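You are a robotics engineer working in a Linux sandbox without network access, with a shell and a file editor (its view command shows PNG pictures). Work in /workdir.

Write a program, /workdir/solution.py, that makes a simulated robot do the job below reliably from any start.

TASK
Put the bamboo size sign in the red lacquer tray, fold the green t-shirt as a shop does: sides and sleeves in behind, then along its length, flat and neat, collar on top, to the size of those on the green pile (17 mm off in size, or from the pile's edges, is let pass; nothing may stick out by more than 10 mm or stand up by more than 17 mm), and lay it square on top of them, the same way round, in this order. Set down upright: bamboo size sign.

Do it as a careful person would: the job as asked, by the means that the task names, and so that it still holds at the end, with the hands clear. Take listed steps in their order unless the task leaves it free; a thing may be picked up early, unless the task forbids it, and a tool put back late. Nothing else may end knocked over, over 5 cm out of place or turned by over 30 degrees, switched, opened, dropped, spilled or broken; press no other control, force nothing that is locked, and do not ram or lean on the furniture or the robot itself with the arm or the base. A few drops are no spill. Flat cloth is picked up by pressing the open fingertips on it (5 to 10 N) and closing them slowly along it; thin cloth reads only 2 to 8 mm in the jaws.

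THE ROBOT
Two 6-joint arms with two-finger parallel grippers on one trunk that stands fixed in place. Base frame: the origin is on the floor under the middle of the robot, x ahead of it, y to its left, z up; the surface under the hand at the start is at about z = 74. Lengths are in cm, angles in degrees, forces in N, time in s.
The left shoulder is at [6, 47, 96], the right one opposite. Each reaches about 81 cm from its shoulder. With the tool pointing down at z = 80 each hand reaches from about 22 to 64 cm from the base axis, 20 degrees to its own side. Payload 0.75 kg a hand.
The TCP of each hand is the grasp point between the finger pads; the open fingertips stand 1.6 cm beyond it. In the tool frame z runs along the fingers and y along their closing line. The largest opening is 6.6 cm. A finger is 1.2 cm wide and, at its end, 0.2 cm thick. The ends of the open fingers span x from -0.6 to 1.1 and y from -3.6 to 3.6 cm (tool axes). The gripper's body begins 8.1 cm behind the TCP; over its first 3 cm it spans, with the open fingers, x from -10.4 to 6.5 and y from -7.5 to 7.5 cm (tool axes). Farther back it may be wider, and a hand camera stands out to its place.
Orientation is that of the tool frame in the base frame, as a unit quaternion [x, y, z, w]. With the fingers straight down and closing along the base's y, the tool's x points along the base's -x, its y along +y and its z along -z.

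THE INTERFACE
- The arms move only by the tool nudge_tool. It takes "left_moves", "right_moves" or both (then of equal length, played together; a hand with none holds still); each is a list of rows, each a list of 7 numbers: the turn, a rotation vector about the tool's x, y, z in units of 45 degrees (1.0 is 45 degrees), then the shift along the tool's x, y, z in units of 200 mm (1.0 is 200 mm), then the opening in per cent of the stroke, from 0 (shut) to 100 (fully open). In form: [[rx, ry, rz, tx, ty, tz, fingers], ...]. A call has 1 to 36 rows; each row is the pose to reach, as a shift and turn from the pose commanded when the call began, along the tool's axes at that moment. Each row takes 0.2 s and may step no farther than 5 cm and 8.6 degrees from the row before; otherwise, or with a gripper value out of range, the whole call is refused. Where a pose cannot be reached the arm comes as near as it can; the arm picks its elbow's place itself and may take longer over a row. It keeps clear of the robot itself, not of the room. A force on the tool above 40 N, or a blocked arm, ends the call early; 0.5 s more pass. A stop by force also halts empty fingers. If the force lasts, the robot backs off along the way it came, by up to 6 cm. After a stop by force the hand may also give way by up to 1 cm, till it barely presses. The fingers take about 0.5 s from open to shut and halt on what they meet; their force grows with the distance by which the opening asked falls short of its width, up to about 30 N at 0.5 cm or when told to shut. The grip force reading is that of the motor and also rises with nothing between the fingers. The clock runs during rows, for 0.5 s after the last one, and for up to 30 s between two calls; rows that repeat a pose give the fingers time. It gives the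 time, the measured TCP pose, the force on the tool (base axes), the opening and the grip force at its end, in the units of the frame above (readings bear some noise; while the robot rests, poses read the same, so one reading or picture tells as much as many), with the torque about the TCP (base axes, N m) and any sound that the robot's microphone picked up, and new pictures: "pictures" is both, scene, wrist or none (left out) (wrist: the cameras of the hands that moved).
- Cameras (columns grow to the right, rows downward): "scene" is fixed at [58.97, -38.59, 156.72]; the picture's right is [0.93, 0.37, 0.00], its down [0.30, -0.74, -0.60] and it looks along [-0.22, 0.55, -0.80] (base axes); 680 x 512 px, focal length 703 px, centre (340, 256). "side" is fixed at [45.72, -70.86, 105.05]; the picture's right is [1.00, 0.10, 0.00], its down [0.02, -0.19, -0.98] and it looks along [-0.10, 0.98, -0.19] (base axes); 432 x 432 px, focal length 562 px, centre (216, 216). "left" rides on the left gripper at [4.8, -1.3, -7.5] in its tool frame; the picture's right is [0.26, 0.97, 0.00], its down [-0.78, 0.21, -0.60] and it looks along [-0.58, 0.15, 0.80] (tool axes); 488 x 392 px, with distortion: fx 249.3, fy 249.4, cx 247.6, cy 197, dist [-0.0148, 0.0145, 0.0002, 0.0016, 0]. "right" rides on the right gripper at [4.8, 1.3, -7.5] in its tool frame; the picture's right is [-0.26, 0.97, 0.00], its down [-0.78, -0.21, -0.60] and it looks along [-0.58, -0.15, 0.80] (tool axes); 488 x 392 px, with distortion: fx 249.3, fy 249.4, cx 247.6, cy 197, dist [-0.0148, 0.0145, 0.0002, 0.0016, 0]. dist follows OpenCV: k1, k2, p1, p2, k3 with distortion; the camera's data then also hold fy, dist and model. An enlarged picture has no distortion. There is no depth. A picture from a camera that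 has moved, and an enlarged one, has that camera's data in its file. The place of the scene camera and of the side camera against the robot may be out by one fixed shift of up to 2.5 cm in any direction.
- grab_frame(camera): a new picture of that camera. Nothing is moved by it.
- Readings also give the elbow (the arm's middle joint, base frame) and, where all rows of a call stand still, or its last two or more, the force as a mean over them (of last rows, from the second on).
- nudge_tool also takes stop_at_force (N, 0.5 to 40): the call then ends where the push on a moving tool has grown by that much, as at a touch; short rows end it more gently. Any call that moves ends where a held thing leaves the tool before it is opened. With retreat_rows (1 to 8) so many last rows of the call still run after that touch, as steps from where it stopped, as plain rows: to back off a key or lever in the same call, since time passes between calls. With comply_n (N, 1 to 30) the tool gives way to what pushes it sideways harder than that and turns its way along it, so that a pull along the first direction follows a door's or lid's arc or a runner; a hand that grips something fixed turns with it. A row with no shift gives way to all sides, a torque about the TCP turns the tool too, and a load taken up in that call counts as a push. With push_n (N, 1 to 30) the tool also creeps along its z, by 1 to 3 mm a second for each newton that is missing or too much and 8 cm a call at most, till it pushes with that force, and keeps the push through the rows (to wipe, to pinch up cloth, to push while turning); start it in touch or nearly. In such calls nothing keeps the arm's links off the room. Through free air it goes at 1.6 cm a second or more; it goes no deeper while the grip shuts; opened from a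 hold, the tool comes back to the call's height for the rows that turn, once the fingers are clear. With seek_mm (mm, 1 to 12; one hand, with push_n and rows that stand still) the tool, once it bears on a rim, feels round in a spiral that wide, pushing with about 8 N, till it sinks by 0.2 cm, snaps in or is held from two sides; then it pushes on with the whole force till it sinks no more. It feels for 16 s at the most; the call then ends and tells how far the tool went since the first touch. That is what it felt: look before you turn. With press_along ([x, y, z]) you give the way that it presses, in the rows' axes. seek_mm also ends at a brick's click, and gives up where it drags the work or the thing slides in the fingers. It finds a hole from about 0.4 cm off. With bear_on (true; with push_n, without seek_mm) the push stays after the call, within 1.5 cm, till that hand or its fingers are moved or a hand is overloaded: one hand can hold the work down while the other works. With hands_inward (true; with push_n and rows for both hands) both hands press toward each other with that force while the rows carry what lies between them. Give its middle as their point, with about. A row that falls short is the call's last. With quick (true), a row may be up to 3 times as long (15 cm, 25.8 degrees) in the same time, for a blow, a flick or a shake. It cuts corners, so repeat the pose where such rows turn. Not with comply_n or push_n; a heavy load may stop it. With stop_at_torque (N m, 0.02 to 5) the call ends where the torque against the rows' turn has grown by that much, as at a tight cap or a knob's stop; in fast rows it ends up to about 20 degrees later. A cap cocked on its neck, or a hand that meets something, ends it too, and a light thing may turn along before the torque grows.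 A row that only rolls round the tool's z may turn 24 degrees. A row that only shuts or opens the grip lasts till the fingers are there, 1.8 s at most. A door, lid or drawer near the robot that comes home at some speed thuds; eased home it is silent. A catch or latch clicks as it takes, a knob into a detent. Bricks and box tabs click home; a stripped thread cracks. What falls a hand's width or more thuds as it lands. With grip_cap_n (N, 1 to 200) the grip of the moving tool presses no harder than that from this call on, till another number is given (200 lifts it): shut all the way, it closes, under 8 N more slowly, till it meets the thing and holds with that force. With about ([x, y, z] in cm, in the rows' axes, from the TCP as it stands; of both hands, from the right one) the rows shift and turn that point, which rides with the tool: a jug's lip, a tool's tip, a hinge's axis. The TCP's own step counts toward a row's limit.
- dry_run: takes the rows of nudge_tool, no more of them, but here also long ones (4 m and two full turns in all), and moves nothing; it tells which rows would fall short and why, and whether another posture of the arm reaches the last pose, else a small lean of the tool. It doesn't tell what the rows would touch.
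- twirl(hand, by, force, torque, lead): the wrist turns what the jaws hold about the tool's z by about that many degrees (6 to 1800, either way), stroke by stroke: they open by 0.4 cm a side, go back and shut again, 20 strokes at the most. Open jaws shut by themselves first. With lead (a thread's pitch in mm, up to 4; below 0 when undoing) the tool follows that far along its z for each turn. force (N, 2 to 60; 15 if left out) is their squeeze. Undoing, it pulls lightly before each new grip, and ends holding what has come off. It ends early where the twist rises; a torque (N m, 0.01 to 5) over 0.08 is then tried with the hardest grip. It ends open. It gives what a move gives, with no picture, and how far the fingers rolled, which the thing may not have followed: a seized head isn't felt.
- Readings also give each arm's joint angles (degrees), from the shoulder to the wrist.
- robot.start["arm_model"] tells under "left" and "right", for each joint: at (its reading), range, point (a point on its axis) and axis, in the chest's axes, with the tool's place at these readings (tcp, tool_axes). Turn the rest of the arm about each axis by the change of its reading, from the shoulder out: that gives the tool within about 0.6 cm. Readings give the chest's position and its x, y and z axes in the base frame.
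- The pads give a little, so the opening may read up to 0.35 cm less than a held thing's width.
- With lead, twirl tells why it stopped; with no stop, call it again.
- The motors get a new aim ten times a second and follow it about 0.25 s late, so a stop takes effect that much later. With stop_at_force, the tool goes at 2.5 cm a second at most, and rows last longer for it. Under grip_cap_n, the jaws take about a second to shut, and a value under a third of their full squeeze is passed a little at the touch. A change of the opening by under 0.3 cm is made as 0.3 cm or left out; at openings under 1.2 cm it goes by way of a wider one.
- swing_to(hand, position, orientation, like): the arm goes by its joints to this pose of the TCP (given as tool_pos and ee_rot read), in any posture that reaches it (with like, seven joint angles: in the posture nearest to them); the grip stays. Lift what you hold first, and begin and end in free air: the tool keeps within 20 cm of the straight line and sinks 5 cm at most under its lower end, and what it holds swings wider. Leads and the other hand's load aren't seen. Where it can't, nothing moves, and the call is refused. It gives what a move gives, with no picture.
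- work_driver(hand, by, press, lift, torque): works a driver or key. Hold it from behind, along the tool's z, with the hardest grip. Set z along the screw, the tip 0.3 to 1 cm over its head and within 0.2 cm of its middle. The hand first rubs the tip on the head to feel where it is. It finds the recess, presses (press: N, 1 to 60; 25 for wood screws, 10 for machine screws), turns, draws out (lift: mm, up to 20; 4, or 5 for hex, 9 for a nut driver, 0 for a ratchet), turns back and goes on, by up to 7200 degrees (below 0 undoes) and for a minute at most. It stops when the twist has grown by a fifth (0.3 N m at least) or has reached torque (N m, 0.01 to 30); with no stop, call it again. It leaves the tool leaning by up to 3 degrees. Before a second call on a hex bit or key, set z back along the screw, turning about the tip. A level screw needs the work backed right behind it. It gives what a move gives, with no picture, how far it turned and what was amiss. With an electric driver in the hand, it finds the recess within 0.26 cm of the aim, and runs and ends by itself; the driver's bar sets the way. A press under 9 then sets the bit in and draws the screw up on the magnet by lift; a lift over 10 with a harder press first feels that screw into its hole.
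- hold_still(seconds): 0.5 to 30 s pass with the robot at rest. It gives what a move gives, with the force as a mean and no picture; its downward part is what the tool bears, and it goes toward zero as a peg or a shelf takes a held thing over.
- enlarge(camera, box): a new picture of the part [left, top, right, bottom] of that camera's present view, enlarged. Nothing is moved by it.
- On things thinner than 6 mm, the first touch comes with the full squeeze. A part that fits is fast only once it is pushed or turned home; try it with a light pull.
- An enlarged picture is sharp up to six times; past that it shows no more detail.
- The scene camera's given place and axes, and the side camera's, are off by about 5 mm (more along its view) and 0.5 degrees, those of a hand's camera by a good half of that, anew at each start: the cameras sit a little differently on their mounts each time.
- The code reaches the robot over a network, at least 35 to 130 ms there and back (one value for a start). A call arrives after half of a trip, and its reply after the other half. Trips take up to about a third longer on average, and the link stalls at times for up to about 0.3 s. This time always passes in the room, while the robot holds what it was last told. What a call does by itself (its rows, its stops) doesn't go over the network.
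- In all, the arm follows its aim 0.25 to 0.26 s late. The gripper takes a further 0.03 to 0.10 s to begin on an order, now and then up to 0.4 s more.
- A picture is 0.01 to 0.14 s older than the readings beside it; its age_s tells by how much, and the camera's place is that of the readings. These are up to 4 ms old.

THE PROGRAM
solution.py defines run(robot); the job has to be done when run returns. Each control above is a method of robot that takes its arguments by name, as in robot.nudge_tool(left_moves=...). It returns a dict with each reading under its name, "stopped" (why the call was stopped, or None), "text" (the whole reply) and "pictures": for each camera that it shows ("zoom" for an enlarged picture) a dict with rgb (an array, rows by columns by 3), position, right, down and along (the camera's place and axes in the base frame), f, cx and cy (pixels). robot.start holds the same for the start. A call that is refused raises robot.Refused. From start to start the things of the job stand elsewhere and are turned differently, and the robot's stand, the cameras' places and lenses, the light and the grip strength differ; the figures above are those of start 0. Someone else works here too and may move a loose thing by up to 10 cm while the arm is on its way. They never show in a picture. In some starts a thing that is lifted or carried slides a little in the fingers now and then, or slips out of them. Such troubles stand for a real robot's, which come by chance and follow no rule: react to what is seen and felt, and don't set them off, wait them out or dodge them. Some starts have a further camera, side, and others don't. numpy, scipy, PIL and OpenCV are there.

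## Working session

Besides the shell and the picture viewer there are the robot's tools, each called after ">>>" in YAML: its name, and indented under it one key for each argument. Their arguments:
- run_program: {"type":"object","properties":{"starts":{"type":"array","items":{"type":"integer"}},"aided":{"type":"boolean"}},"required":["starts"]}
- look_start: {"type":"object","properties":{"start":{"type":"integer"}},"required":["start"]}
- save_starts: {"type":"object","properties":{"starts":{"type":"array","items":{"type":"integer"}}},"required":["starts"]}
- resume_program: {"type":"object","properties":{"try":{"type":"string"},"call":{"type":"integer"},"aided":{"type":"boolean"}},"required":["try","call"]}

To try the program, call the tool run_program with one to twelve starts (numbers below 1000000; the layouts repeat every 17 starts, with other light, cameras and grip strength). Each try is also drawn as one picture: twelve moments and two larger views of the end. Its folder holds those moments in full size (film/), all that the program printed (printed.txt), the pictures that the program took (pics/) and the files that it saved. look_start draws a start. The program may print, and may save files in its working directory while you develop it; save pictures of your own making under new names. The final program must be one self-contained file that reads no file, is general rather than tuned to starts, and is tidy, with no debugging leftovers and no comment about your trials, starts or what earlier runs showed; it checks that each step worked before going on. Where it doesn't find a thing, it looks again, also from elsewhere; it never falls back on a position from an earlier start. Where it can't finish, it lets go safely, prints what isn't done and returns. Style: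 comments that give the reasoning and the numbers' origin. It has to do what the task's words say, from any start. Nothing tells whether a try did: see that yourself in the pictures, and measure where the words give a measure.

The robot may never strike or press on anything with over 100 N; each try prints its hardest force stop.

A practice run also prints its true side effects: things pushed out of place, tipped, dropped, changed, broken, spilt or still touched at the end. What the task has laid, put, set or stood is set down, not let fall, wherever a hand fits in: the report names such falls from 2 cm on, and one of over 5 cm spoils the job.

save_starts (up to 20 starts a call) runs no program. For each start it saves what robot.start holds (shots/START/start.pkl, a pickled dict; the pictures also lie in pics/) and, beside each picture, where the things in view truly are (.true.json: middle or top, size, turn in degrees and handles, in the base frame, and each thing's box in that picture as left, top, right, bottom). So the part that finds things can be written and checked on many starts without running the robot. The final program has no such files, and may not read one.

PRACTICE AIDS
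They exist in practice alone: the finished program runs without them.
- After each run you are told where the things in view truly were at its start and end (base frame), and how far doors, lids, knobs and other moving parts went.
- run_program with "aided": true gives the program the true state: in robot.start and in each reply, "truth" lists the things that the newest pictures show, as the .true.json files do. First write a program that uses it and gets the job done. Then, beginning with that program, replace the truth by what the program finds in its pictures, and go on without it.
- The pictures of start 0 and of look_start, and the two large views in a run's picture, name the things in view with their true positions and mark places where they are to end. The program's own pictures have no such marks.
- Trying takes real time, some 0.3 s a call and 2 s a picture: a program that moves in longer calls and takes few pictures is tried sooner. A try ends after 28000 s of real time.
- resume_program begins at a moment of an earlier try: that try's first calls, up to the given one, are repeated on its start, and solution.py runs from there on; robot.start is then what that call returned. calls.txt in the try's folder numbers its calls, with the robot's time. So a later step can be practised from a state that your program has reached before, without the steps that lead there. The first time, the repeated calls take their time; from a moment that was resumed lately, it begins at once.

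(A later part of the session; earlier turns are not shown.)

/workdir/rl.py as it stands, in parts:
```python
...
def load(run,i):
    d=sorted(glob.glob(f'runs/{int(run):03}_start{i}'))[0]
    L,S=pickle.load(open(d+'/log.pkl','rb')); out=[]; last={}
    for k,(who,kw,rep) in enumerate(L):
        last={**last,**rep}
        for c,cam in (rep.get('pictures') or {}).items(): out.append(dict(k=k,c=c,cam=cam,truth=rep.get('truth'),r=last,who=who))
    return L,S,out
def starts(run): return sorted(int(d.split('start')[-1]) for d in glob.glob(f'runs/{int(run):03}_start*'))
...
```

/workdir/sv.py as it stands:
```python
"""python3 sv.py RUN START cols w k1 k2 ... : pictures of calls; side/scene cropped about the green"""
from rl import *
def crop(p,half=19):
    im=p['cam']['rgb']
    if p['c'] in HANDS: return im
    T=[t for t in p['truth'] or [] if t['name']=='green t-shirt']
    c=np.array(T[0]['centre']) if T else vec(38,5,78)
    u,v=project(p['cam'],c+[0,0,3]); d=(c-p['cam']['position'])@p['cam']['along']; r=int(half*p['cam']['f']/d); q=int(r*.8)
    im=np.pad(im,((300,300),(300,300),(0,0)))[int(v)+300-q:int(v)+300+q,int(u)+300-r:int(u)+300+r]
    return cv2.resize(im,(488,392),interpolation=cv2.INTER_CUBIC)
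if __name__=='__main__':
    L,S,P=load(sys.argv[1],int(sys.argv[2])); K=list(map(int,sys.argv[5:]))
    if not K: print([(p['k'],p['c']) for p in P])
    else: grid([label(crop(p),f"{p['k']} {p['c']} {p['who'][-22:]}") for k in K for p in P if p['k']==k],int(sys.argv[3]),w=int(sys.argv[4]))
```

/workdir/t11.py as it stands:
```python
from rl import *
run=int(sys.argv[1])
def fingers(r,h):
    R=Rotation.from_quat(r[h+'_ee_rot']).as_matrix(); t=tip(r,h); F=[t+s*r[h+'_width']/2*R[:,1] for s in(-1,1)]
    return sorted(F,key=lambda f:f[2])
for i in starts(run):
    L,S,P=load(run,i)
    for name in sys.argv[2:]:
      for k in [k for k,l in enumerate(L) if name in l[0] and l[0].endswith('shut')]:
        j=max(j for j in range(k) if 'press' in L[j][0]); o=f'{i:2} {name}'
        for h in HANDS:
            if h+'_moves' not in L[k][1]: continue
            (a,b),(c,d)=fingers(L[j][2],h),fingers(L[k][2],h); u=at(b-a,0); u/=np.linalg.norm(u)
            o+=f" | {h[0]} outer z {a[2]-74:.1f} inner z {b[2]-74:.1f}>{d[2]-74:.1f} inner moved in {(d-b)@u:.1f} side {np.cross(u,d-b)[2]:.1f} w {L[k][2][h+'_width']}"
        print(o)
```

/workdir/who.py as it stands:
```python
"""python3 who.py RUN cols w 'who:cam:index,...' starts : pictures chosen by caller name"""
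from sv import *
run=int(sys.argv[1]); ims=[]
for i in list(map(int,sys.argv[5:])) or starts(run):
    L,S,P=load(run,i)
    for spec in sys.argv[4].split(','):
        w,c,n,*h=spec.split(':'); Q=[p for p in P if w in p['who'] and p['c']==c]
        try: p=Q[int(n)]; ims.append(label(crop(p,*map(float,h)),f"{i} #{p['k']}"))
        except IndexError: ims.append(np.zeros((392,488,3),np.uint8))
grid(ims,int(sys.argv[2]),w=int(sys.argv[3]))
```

View /workdir/v/a.jpg

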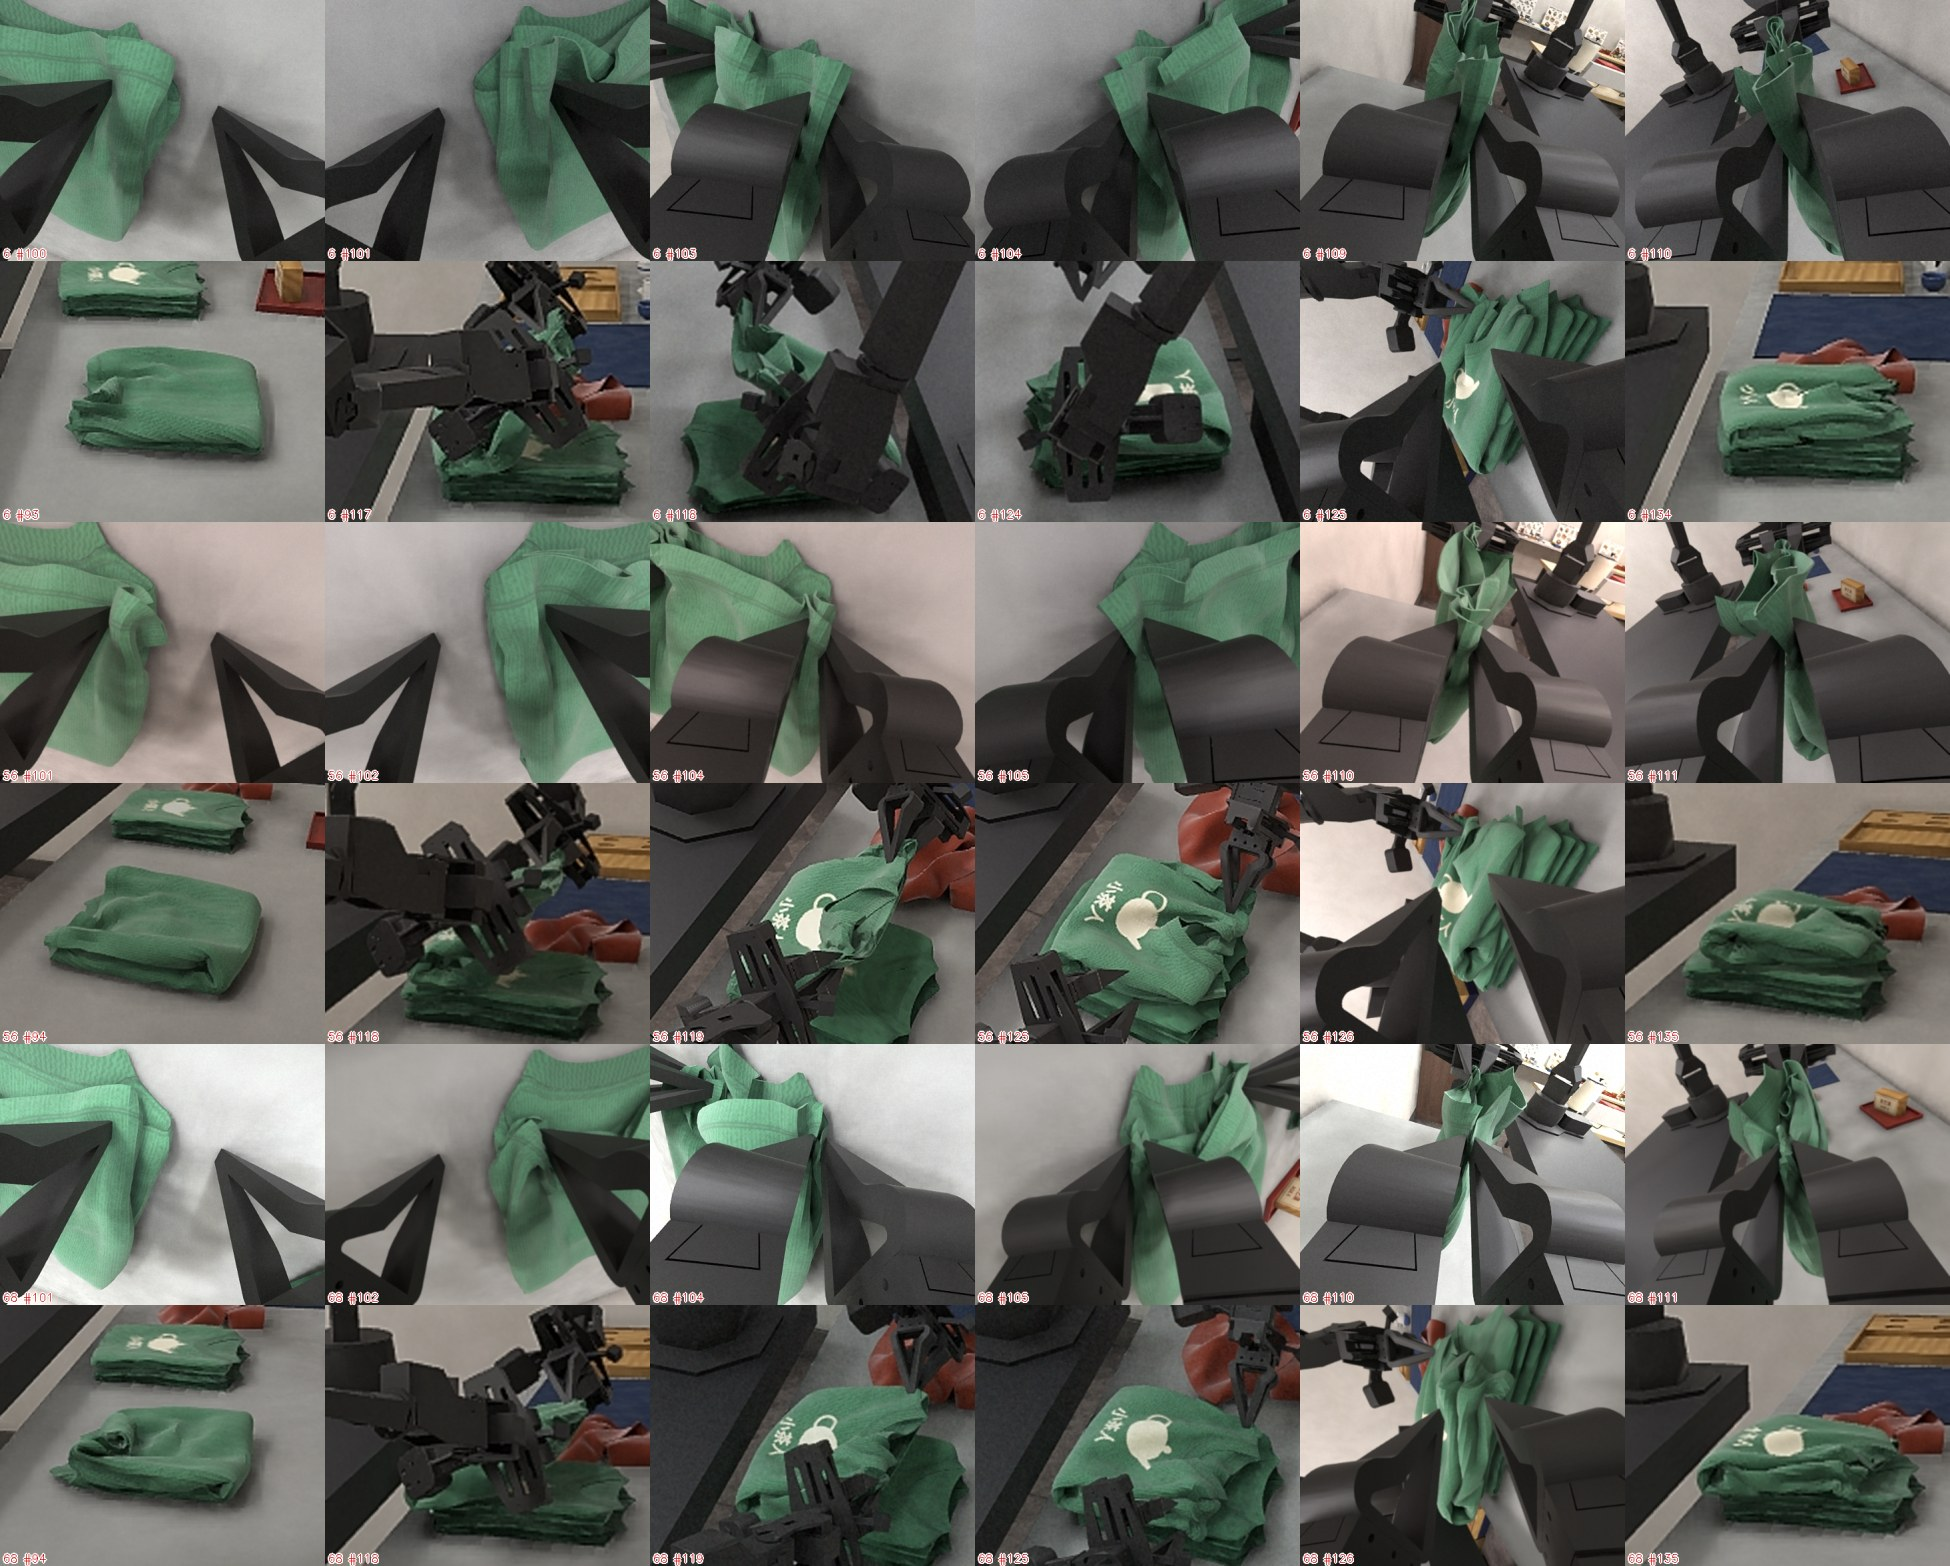

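```bash
cd /workdir && python3 t11.py 13 lay_on_pile fold_in_half | cut -c1-190 | sort -k2,2 -s; python3 who.py 13 6 325 'half.clamp.snap:left:-1,half.clamp.snap:right:-1,attempt.fold_in_half.snap:scene:0,half.let_go.snap:side:0,attempt.fold_in_half.snap:side:1,attempt.fold_in_half.snap:scene:1' 0 51 68 19
```

```text
 0 fold_in_half | l outer z 0.2 inner z 1.6>0.6 inner moved in 0.2 side 0.3 w 0.32 | r outer z 0.2 inner z 1.1>0.5 inner moved in 0.1 side 0.1 w 0.26
 5 fold_in_half | l outer z 0.4 inner z 1.8>0.6 inner moved in -0.4 side 0.0 w 0.41 | r outer z 0.1 inner z 1.2>0.2 inner moved in -0.6 side -0.2 w 0.26
 6 fold_in_half | l outer z 0.4 inner z 2.0>0.6 inner moved in 0.3 side 0.3 w 0.36 | r outer z 0.2 inner z 1.3>0.2 inner moved in -0.1 side 0.5 w 0.25
18 fold_in_half | l outer z 0.2 inner z 1.7>0.4 inner moved in -0.1 side 0.5 w 0.37 | r outer z 0.0 inner z 1.1>0.3 inner moved in 0.2 side 0.2 w 0.31
19 fold_in_half | l outer z 0.5 inner z 2.0>0.7 inner moved in 0.9 side -0.4 w 0.35 | r outer z 0.1 inner z 1.1>0.1 inner moved in -0.4 side 0.1 w 0.27
29 fold_in_half | l outer z 0.2 inner z 1.7>0.3 inner moved in 0.4 side 0.1 w 0.34 | r outer z 0.3 inner z 1.4>0.9 inner moved in -0.5 side -0.2 w 0.34
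39 fold_in_half | l outer z 0.4 inner z 1.7>0.6 inner moved in 0.4 side -0.2 w 0.35 | r outer z 0.1 inner z 1.2>0.2 inner moved in -0.5 side -0.1 w 0.27
44 fold_in_half | l outer z 0.1 inner z 1.5>0.1 inner moved in -0.6 side 0.4 w 0.22 | r outer z 0.2 inner z 1.5>0.9 inner moved in -0.5 side -0.2 w 0.28
50 fold_in_half | l outer z 0.3 inner z 1.8>1.1 inner moved in -1.1 side -0.0 w 1.77 | r outer z 0.0 inner z 1.1>0.5 inner moved in -1.6 side 0.0 w 1.82
50 fold_in_half | l outer z 0.3 inner z 1.8>1.0 inner moved in -1.8 side -0.1 w 0.31 | r outer z 0.0 inner z 1.1>0.5 inner moved in -2.5 side -0.2 w 0.18
51 fold_in_half | l outer z 0.3 inner z 1.7>0.4 inner moved in -0.1 side 0.3 w 0.34 | r outer z 0.2 inner z 1.3>0.5 inner moved in 0.1 side 0.3 w 0.23
56 fold_in_half | l outer z 0.4 inner z 1.9>0.7 inner moved in 0.9 side -0.8 w 0.33 | r outer z 0.1 inner z 1.2>0.2 inner moved in -0.1 side 0.3 w 0.22
68 fold_in_half | l outer z 0.3 inner z 1.7>0.5 inner moved in 0.5 side 0.1 w 0.35 | r outer z 0.1 inner z 1.1>0.4 inner moved in -0.7 side -0.3 w 0.24
 0 lay_on_pile | l outer z -0.0 inner z 1.6>0.7 inner moved in 0.7 side 0.1 w 0.72 | r outer z 0.8 inner z 2.2>1.0 inner moved in 0.9 side -0.1 w 0.41
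 6 lay_on_pile | l outer z -0.1 inner z 1.4>0.5 inner moved in 0.5 side 0.0 w 0.68 | r outer z 0.3 inner z 1.9>0.7 inner moved in 1.0 side -0.0 w 0.7
18 lay_on_pile | l outer z -0.0 inner z 1.6>0.5 inner moved in 0.3 side 0.3 w 0.34 | r outer z 0.1 inner z 1.7>0.6 inner moved in 0.5 side -0.1 w 0.34
19 lay_on_pile | l outer z -0.1 inner z 2.1>0.3 inner moved in 1.0 side 0.1 w 0.63 | r outer z 0.5 inner z 2.7>1.0 inner moved in 1.0 side -0.0 w 0.45
29 lay_on_pile | l outer z -0.0 inner z 1.6>0.4 inner moved in 0.6 side -0.1 w 0.38 | r outer z 0.2 inner z 1.9>0.8 inner moved in 0.6 side -0.2 w 0.68
39 lay_on_pile | l outer z 0.1 inner z 1.7>0.5 inner moved in 0.5 side -0.2 w 0.27 | r outer z 0.2 inner z 1.9>0.8 inner moved in 0.7 side -0.4 w 0.7
44 lay_on_pile | l outer z -0.1 inner z 1.5>0.6 inner moved in 1.0 side 0.1 w 0.73 | r outer z 0.2 inner z 1.9>1.0 inner moved in 0.2 side -0.7 w 0.81
50 lay_on_pile | l outer z 0.1 inner z 1.7>0.9 inner moved in 0.7 side 0.2 w 0.7 | r outer z 0.3 inner z 1.9>0.6 inner moved in 0.6 side -0.2 w 0.18
56 lay_on_pile | l outer z 0.1 inner z 1.0>0.8 inner moved in 0.4 side -0.0 w 0.74 | r outer z -0.0 inner z 1.0>0.5 inner moved in 0.4 side -0.4 w 0.7
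68 lay_on_pile | l outer z -0.0 inner z 1.6>0.6 inner moved in 0.7 side 0.1 w 0.59 | r outer z 0.4 inner z 1.8>1.0 inner moved in 1.0 side -0.5 w 0.84
```

View /workdir/v/a.jpg

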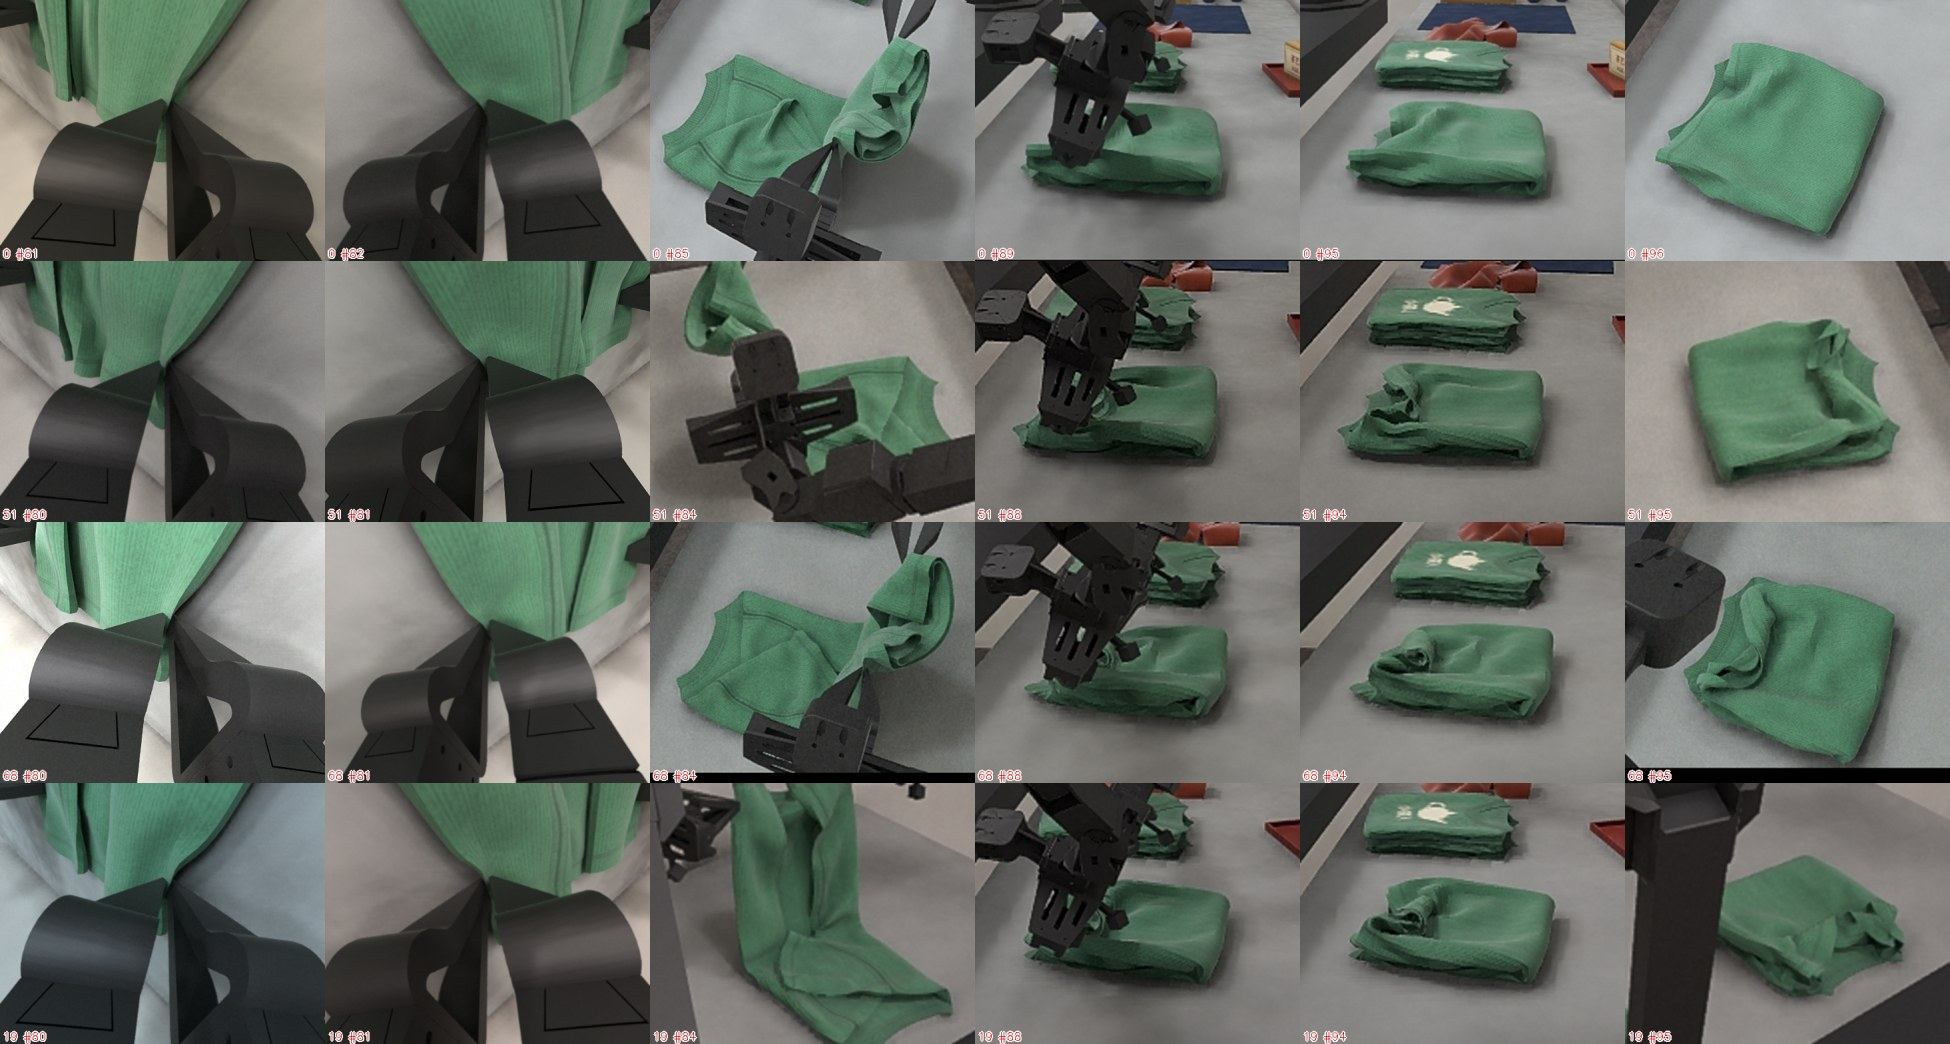

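```bash
cd /workdir && sed -n '/== fold_in_half/,/== lay/p' runs/013_start50/log.txt | cut -c1-330; grep -h TEXT runs/013_*/log.txt | cut -c1-150 | sort | uniq -c | sort -rn | head; cat > t12.py <<'EOF'
from rl import *
run=int(sys.argv[1])
for i in starts(run):
    L,S,P=load(run,i); o=f'{i:2}'
    for n in ('fold_in_half','lay_on_pile','end'):
        k=([s[1] for s in S if s[0]==n]+[1e9])[0]
        Q=[t for p in P if p['k']<=k for t in p['truth'] or [] if t['name']=='green t-shirt']
        if not Q: continue
        t=Q[-1]; c=np.array(t['own_corners'])
        o+=f" | hem {c[0,:2].round(1)} {c[1,:2].round(1)} neck {np.round(t['neck'],1)} top {t['top_z']:.1f}"
    print(o)
EOF
python3 t12.py 13
```

```text
== fold_in_half (after call 70) cpu=2.4
  # strip 0.71 [61.86, -3.23, 180.05] [18.13, 18.41]
[71] clamp.hover.travel t=94.2 | l [57.9, 5.7, 84.0] F=[-13, 9, 0] w=5.41 g=0 | r [57.1, -12.0, 83.6] F=[-12, -7, 0] w=5.38 g=0
[72] fold_in_half.clamp.hover t=95.5 | l [58.2, 5.6, 77.7] F=[2, -1, 3] w=5.41 g=0 | r [57.5, -11.9, 77.2] F=[2, 1, 2] w=5.38 g=0
  # hand error left [-0.16, 0.13, -0.13, 1.58, 0.31, -2.88] [0.15, 0.0, 0.0]
  # hand error right [0.4, -0.32, 0.34, 0.39, -0.63, -0.42] [0.13, 0.0, 0.0]
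[75] clamp.press.shift t=98.0 | l [57.5, 6.1, 75.1] F=[-11, 9, 8] w=5.41 g=1 | r [57.0, -11.7, 74.6] F=[5, 3, 7] w=5.41 g=0
[78] fold_in_half.clamp.shut t=99.4 STOP=stopped in row 4 (left hand): the force on the tool passed its limit at 40 N (the readings are from after the stop); the commanded pose is now the measured one | l [57.5, 5.5, 74.8] F=[-2, 2, 2] w=1.77 g=0 | r [57.0, -11.6, 74.3] F=[-8, -5, 1] w=1.82 g=0
   TEXT ['stops so far: 1, the hardest at 40 N', 'stopped in row 4 (left hand): the force on the tool passed its limit at 40 N (the readings are from after the stop); the commanded pose is now the measured one']
[79] fold_in_half.clamp.shut t=100.4 | l [57.5, 5.4, 74.9] F=[-5, 4, 2] w=0.31 g=33 | r [57.1, -11.6, 74.5] F=[-10, -7, 2] w=0.18 g=34
   TEXT ['stops so far: 1, the hardest at 40 N']
[82] attempt.fold_in_half.carry t=104.5 | l [51.0, 3.8, 94.3] F=[-7, 4, 1] w=0.31 g=32 | r [50.3, -9.3, 94.4] F=[-7, -1, 1] w=0.18 g=33
   TEXT ['stops so far: 1, the hardest at 40 N']
[85] attempt.fold_in_half.carry t=107.7 | l [34.9, 3.9, 80.1] F=[8, -6, -3] w=0.29 g=33 | r [34.4, -9.8, 80.1] F=[6, 4, -5] w=0.18 g=33
   TEXT ['stops so far: 1, the hardest at 40 N']
[86] attempt.fold_in_half.carry t=108.9 | l [33.8, 4.0, 77.0] F=[7, -5, -4] w=0.29 g=33 | r [33.3, -9.8, 77.1] F=[6, 5, -3] w=0.18 g=33
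   TEXT ['stops so far: 1, the hardest at 40 N']
[87] attempt.fold_in_half.let_go t=110.7 | l [33.8, 4.1, 77.0] F=[5, -4, -4] w=2.39 g=0 | r [33.3, -9.7, 77.1] F=[1, 2, 0] w=2.39 g=0
   TEXT ['stops so far: 1, the hardest at 40 N']
[89] fold_in_half.let_go.carry t=112.3 | l [33.2, 8.0, 84.9] F=[2, -3, -3] w=2.39 g=0 | r [32.7, -13.9, 84.8] F=[2, 1, -3] w=2.39 g=0
   TEXT ['stops so far: 1, the hardest at 40 N']
[90] attempt.fold_in_half t=114.5 | l [37.9, 21.8, 101.6] F=[0, 0, -3] w=2.39 g=0 | r [37.8, -21.8, 101.6] F=[1, 0, -3] w=2.39 g=0
   TEXT ['stops so far: 1, the hardest at 40 N']
  # packet aim [38.5, -3.25, 180.05]
[91] fold_in_half.look.travel t=116.3 | l [30.4, 39.0, 116.0] F=[1, -2, -2] w=6.58 g=0 | r [40.0, -36.5, 114.0] F=[-3, 1, -4] w=6.58 g=0
   TEXT ['stops so far: 1, the hardest at 40 N']
== lay_on_pile (after call 95) cpu=2.8
     23    TEXT ['stops so far: 1, the hardest at 40 N']
      1    TEXT ['stops so far: 1, the hardest at 40 N', 'stopped in row 4 (left hand): the force on the tool passed its limit at 40 N (the readings are from 
      1    TEXT ['right hand out of reach, approached as far as the arm can: row 18 (row 18: joint 2 at its end (1 is at the shoulder); short by 1.2 cm and 4.
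      1    TEXT ['right hand out of reach, approached as far as the arm can: row 14 (row 14: joint 2 at its end (1 is at the shoulder); short by 0.5 cm and 1.
 0 | hem [61.4 -0.5] [61.  -5.2] neck [19.1 -2.  74.2] top 76.9 | hem [31.4  2.8] [29.3 -8.6] neck [28.7 -2.  74.2] top 78.4 | hem [38.9 36.4] [40.7 27.1] neck [34.5 40.6 81.8] top 84.2
 5 | hem [61.1  0.2] [60.5 -4.2] neck [19.3 -2.  74.2] top 76.3 | hem [29.9  2.8] [30.6 -8.2] neck [29.1 -2.9 74.2] top 79.0 | hem [41.4 40.8] [38.4 32.8] neck [38.3 38.7 81.2] top 84.0
 6 | hem [61.1 -2.5] [60.3 -6. ] neck [19.3 -1.1 74.2] top 76.0 | hem [30.7  2.5] [29.5 -8.8] neck [30.1 -2.6 74.2] top 78.7 | hem [42.  38.8] [43.3 30.7] neck [41.1 33.5 79.6] top 82.0
18 | hem [61.2 -0.8] [60.3 -5. ] neck [18.6 -1.8 74.2] top 76.2 | hem [29.7  2.6] [30.6 -9.8] neck [29.7 -3.1 74.2] top 78.8 | hem [42.5 31. ] [39.7 19.6] neck [33.9 37.8 83.2] top 83.4
19 | hem [61.6 -0.4] [61.4 -4.7] neck [19.8 -1.8 74.2] top 76.4 | hem [30.9  4.8] [29.1 -6.2] neck [30.5 -1.4 74.2] top 79.5 | hem [44.3 36.9] [39.7 32.2] neck [33.6 41.3 82.1] top 83.4
29 | hem [60.9 -1.5] [60.9 -6.4] neck [20.6 -2.8 70.4] top 76.1 | hem [30.8  1.6] [ 28.9 -10.4] neck [28.7 -1.  74.2] top 78.6 | hem [30.9 20.8] [42.6 16.7] neck [43.7 28.8 78.3] top 82.6
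39 | hem [61.3  0. ] [60.8 -4.9] neck [19.3 -2.1 74.2] top 76.3 | hem [30.5  3.3] [ 31.4 -10.6] neck [29.4 -4.  74.2] top 78.6 | hem [42.1 36.3] [41.9 29.5] neck [32.5 23.8 82.2] top 83.6
44 | hem [61.9 -0.3] [61.4 -4.9] neck [20.4 -3.1 71.9] top 77.0 | hem [29.8  1.4] [ 30.9 -11.1] neck [27.9 -0.7 74.2] top 78.1 | hem [45.9 33.8] [45.2 24.3] neck [45.  30.5 78.8] top 83.7
50 | hem [61.2 -1. ] [60.4 -4.9] neck [20.9 -2.  70.9] top 76.2 | hem [31.8  4.8] [29.6 -9.8] neck [29.5 -4.  74.2] top 78.7 | hem [46.5 38.3] [40.1 25.3] neck [40.1 39.8 81.1] top 83.4
51 | hem [60.8 -0.9] [60.3 -5.2] neck [18.5 -1.8 74.2] top 76.2 | hem [30.1  5. ] [ 29.7 -11. ] neck [28.8 -1.  74.2] top 78.5 | hem [41.6 40.3] [41.9 24.7] neck [42.  33.2 79. ] top 82.6
56 | hem [61.5 -0.3] [61.4 -4.5] neck [19.7 -2.9 74.2] top 76.3 | hem [31.   4.4] [29.8 -9.3] neck [29.6 -3.6 74.2] top 78.9 | hem [41.8 42.2] [42.6 32.9] neck [38.5 34.8 78.8] top 82.6
68 | hem [61.1 -1.3] [60.9 -6. ] neck [18.8 -1.8 74.2] top 77.0 | hem [31.1  0.9] [30.4 -8.1] neck [28.2 -1.6 74.2] top 79.4 | hem [37.7 34.3] [39.3 24.7] neck [39.6 31.  79.6] top 82.9
```

```bash
cd /workdir && python3 t12.py 12 | cut -d'|' -f1-3; python3 -c "
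from rl import *
L,S,P=load(13,6)
for t in P[-1]['truth']+P[-2]['truth']: print(t)
" | cut -c1-900; nproc; free -g | head -2
```

```text
 0 | hem [24.2 -2.5] [24.   2.3] neck [66.5 -2.1 74.2] top 76.4 | hem [ 57.1 -10.6] [58.1  3.9] neck [63.3 -1.9 74.2] top 78.7 
 5 | hem [25. -3.] [24.6  2.3] neck [67.2 -1.8 74.2] top 76.2 | hem [57.7 -5.7] [58.3  0.8] neck [63.7 -1.1 74.2] top 79.5 
 6 | hem [23.3 -3.3] [23.5  0.6] neck [64.9 -0.7 74.2] top 75.9 | hem [63.2 -6.8] [61.1  3.9] neck [64.9 -0.7 74.2] top 78.9 
18 | hem [24.  -2.4] [24.4  1.9] neck [66.2 -1.7 74.2] top 76.3 | hem [57.1 -9.6] [57.4  3.5] neck [63.  -1.3 74.2] top 78.5 
19 | hem [23.8 -2.4] [23.6  2.1] neck [65.4  1.1 74.2] top 76.3 | hem [64.4 -5.5] [65.2  5.9] neck [65.4  1.  74.2] top 78.6 
29 | hem [23.8 -4.4] [23.5  0.2] neck [66.1 -1.8 74.2] top 76.1 | hem [ 56.5 -10.8] [58.5  3.1] neck [62.8 -2.  74.2] top 78.8 
39 | hem [23.8 -4.1] [23.7  2.2] neck [65.9 -1.  74.2] top 76.1 | hem [57.6 -9.5] [56.6  3.5] neck [62.5 -0.7 74.2] top 78.6 
44 | hem [23.2 -2.5] [23.   2.7] neck [65.7 -1.3 74.2] top 76.4 | hem [54.6 -9.4] [59.3  4.6] neck [62.7 -1.  74.2] top 79.4 
50 | hem [23.8 -1.7] [24.   3.2] neck [66.1 -1.9 74.2] top 76.6 | hem [58.1 -7.6] [57.6  5.8] neck [62.9 -1.6 74.2] top 78.0 
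51 | hem [24.9 -2.6] [24.8  1.9] neck [67.2 -1.7 74.2] top 75.9 | hem [57.7 -7.7] [59.4  3.5] neck [64.2 -1.5 74.2] top 78.5 
56 | hem [24.2 -3.3] [23.6  1.6] neck [66.2 -0.3 74.2] top 76.0 | hem [64.2 -7.8] [63.6  3. ] neck [66.  -0.3 74.2] top 79.3 
68 | hem [24.  -2.5] [23.8  2.1] neck [66.1 -1.2 74.2] top 76.2 | hem [56.7 -7.9] [57.6  7.3] neck [63.3 -1.  74.2] top 78.5 
{'name': 'bamboo size sign', 'centre': [57.6, 34.2, 77.2], 'size': [9.0, 3.0, 5.5], 'yaw': -89.0, 'tilt': 0, 'foot_top_z': [74.5, 80.0]}
{'name': 'red lacquer tray', 'top': [58.5, 34.1, 74.5], 'size': [14.4, 8.8], 'yaw': -100.0}
{'name': 'green t-shirt', 'centre': [32.2, 33.2, 79.4], 'corners': [[43.6, 43.4, 78.4], [22.6, 41.6, 79.4], [25.0, 22.0, 78.8], [45.0, 27.8, 79.3]], 'top_z': 82.0, 'own_corners': [[42.0, 38.8, 80.2], [43.3, 30.7, 79.7], [31.7, 37.4, 78.7], [33.8, 27.9, 80.0]], 'lies_open': 0.28, 'neck': [41.1, 33.5, 79.6]}
{'name': 'folded green t-shirt', 'centre': [33.7, 32.6, 77.1], 'size': [18.9, 22.9, 2.1], 'yaw': -85.0, 'tilt': 0, 'foot_top_z': [76.1, 78.2]}
{'name': 'folded green t-shirt', 'centre': [35.0, 32.2, 75.0], 'size': [18.9, 22.9, 2.1], 'yaw': -87.0, 'tilt': 0, 'foot_top_z': [73.8, 76.2]}
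{'name': 'bamboo size sign', 'centre': [57.6, 34.2, 77.2], 'size': [9.0, 3.0, 5.5], 'yaw': -89.0, 'tilt': 0, 'foot_top_z': [74.5, 80.0]}
{'name': 'red lacquer tray', 'top': [58.5, 34.1, 74.5], 'size': [14.4, 8.8], 'yaw': -100.0}
{'name': 'green t-shirt', 'centre': [32.2, 33.2, 79.4], 'corners': [[43.6, 43.4, 78.4], [22.6, 41.6, 79.4], [25.0, 22.0, 78.8], [45.0, 27.8, 79.3]], 'top_z': 82.0, 'own_corners': [[42.0, 38.8, 80.2], [43.3, 30.7, 79.7], [31.7, 37.4, 78.7], [33.8, 27.9, 80.0]], 'lies_open': 0.28, 'neck': [41.1, 33.5, 79.6]}
{'name': 'folded green t-shirt', 'centre': [33.7, 32.6, 77.1], 'size': [18.9, 22.9, 2.1], 'yaw': -85.0, 'tilt': 0, 'foot_top_z': [76.1, 78.2]}
{'name': 'folded green t-shirt', 'centre': [35.0, 32.2, 75.0], 'size': [18.9, 22.9, 2.1], 'yaw': -87.0, 'tilt': 0, 'foot_top_z': [73.8, 76.2]}
2
               total        used        free      shared  buff/cache   available
Mem:               3           0           2           0           1           3
```

```bash
cd /workdir && sed -n '/def fold_in_half/,/def measure_packet/p' runs/010_start0/solution.py | head -40; python3 who.py 10 6 325 'half.clamp.snap:left:-1,half.clamp.snap:right:-1,fold_in_half.snap:scene:0,fold_in_half.snap:side:0,half.let_go.snap:side:0,fold_in_half.snap:side:-1' 0 39
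```

```text
    def fold_in_half(self):
        """Take both shoulders from the side and turn the collar half over onto the hem half."""
        outline, _ = self.measure_strip()
        strip, pile = self.shirt, self.pile[0]
        held = side_of(outline, strip, 0, -2.5, 2.5).mean() - 4.8
        ahead = strip.yaw - 180
        signs = {"left": 1, "right": -1}
        depth = 2.6
        edges = {hand: (strip.point(held, -sign * side_of(outline, strip, -90 * sign, held - 4, held + 2).mean()), ahead + 90 * sign, ahead)
                 for hand, sign in signs.items()}
        offsets = self.clamp(edges, [outline, *self.pile], depth, 5.2, (9, 28), 2 * LAYER)
        spread = np.linalg.norm(edges["left"][0] - edges["right"][0]) / 2 - depth + 0.3
        start = (edges["left"][0] + edges["right"][0]) / 2
        forward, leftward = heading(ahead), heading(ahead + 90)
        crease = max((pile.point(-PACKET_LENGTH / 2) - start) @ forward, 22.5 - start[0])
        reach = PACKET_LENGTH - (COLLAR - NECK + 4.8)
        path = ((0, 4, 0), (crease / 3, 12, 40), (crease, P['top'], 75), (crease + 0.5, 19, 90), (crease + 0.4 * reach, 15.5, 115),
                (crease + 0.75 * reach, 10.5, 145), (crease + 0.95 * reach, 6, 170), (crease + reach + 0.4, 3.6, 180))

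        def pose(hand, along, z, roll):
            sign = signs[hand]
            flat = lean(90 - 35 * np.cos(np.radians(roll)), ahead - 90 * sign) @ down(ahead)
            turn = lean(-15 * np.sin(np.radians(roll)), ahead - 90 * sign) @ about(leftward, roll) @ flat
            return start + offsets[hand] + along * forward + sign * spread * leftward + z * UP, turn

        self.carry({hand: [pose(hand, *p) for p in path[:4]] for hand in HANDS})
        snap('side', 'scene', 'left')
        self.carry({hand: [pose(hand, *p) for p in path[4:]] for hand in HANDS})
        snap('scene', 'left')
        self.let_go({hand: 3.8 * sign * leftward + 2.4 * UP for hand, sign in signs.items()})
        # The wrists are near the end of their roll, and have to go back the way they came.
        self.arms.travel({hand: [(self.arms.aim[hand][0] + rise * (UP + 0.6 * sign * leftward), down(sign * yaw))
                                 for rise, yaw in ((8, 100), (16, 0))] for hand, sign in signs.items()})
        self.shirt.pose = vec(*(start + (crease + PACKET_LENGTH / 2) * forward)[:2], ahead)
        note('packet aim', self.shirt.pose)
        self.look()
        snap('side', 'scene')

    def measure_packet(self):
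```

View /workdir/v/a.jpg

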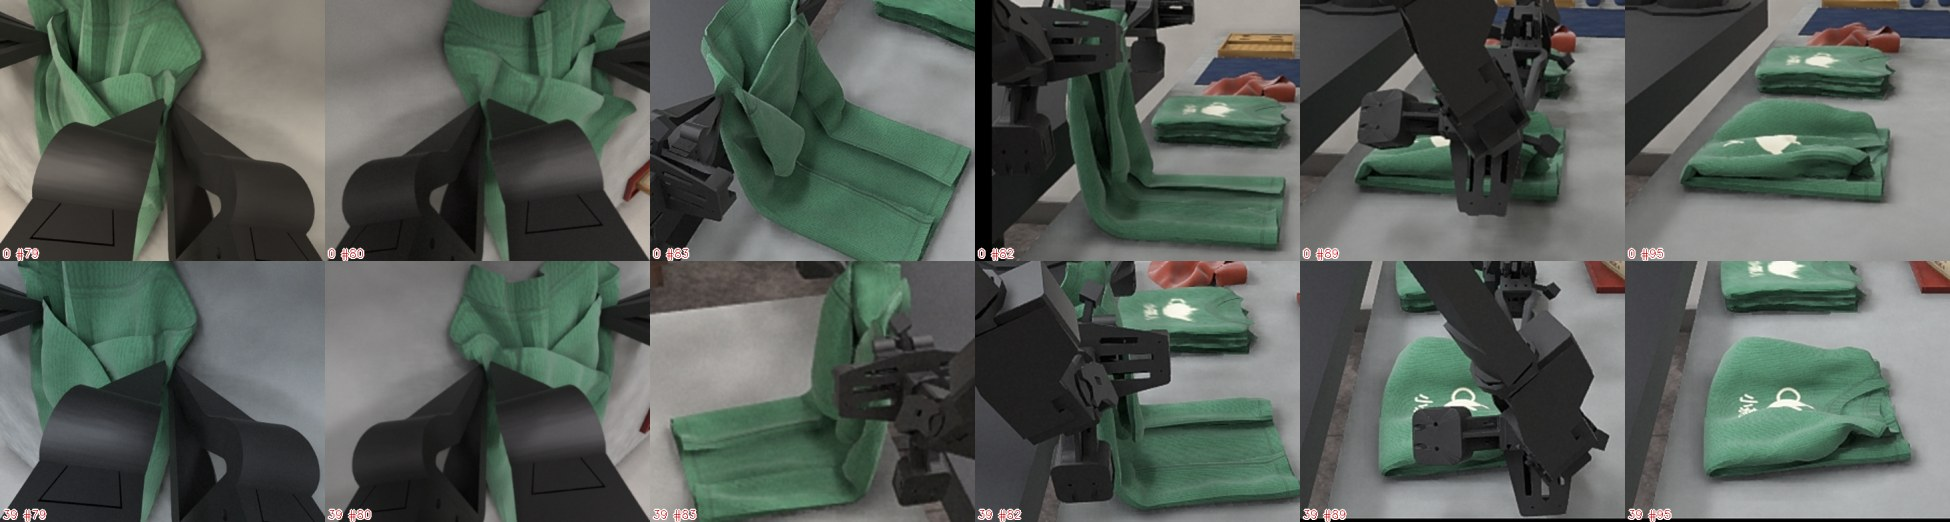

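```bash
cd /workdir && for d in runs/013_* runs/008_* runs/007_*; do echo "$d $(stat -c '%y' $d/solution.py | cut -c12-19) $(stat -c '%w' $d/log.txt 2>/dev/null| cut -c12-19) first pic $(stat -c '%y' $d/pics/$(ls $d/pics | head -1) | cut -c12-19) end $(stat -c '%y' $d/film.png | cut -c12-19) $(tail -1 $d/calls.txt | cut -c1-60)"; done; head -5 runs/013_start0/calls.txt | cut -c1-200; grep -c . runs/013_start0/calls.txt; grep == runs/013_start0/log.txt
```

```text
runs/013_start0 12:46:36 12:46:37 first pic 00:00:00 end 00:00:00 136 167.8 s grab_frame
runs/013_start18 12:46:04 12:46:05 first pic 00:00:00 end 00:00:00 132 153.1 s grab_frame
runs/013_start19 12:46:03 12:46:04 first pic 00:00:00 end 00:00:00 135 149.5 s grab_frame
runs/013_start29 12:46:03 12:46:04 first pic 00:00:00 end 00:00:00 134 157.8 s grab_frame
runs/013_start39 12:46:39 12:46:40 first pic 00:00:00 end 00:00:00 134 154.9 s grab_frame
runs/013_start44 12:46:01 12:46:01 first pic 00:00:00 end 00:00:00 148 186.4 s grab_frame
runs/013_start5 12:46:37 12:46:38 first pic 00:00:00 end 00:00:00 152 168.6 s grab_frame
runs/013_start50 12:46:04 12:46:05 first pic 00:00:00 end 00:00:00 135 150.1 s grab_frame
runs/013_start51 12:46:41 12:46:41 first pic 00:00:00 end 00:00:00 137 162.4 s grab_frame
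runs/013_start56 12:46:40 12:46:41 first pic 00:00:00 end 00:00:00 135 169.8 s grab_frame
runs/013_start6 12:46:42 12:46:43 first pic 00:00:00 end 00:00:00 134 162.1 s grab_frame
runs/013_start68 12:46:03 12:46:04 first pic 00:00:00 end 00:00:00 135 166.0 s grab_frame
runs/008_start39 10:47:29 10:47:30 first pic 00:00:00 end 00:00:00 89 99.0 s grab_frame
runs/007_start0 10:25:31 10:25:32 first pic 00:00:00 end 00:00:00 64 101.8 s grab_frame
runs/007_start29 10:25:33 10:25:34 first pic 00:00:00 end 00:00:00 64 90.8 s grab_frame
runs/007_start39 10:25:33 10:25:34 first pic 00:00:00 end 00:00:00 64 83.1 s grab_frame
runs/007_start44 10:25:31 10:25:32 first pic 00:00:00 end 00:00:00 64 80.0 s grab_frame
1 2.2 s nudge_tool
2 2.3 s grab_frame
3 2.4 s grab_frame
4 2.5 s grab_frame
5 4.5 s nudge_tool
136
== survey (after call 0) cpu=0.3
== move_sign (after call 4) cpu=0.6
== turn_shirt (after call 22) cpu=1.0
== fold_first_side (after call 30) cpu=1.3
== fold_second_side (after call 45) cpu=1.9
== turn_strip (after call 63) cpu=2.4
== fold_in_half (after call 72) cpu=2.6
== lay_on_pile (after call 96) cpu=3.0
```

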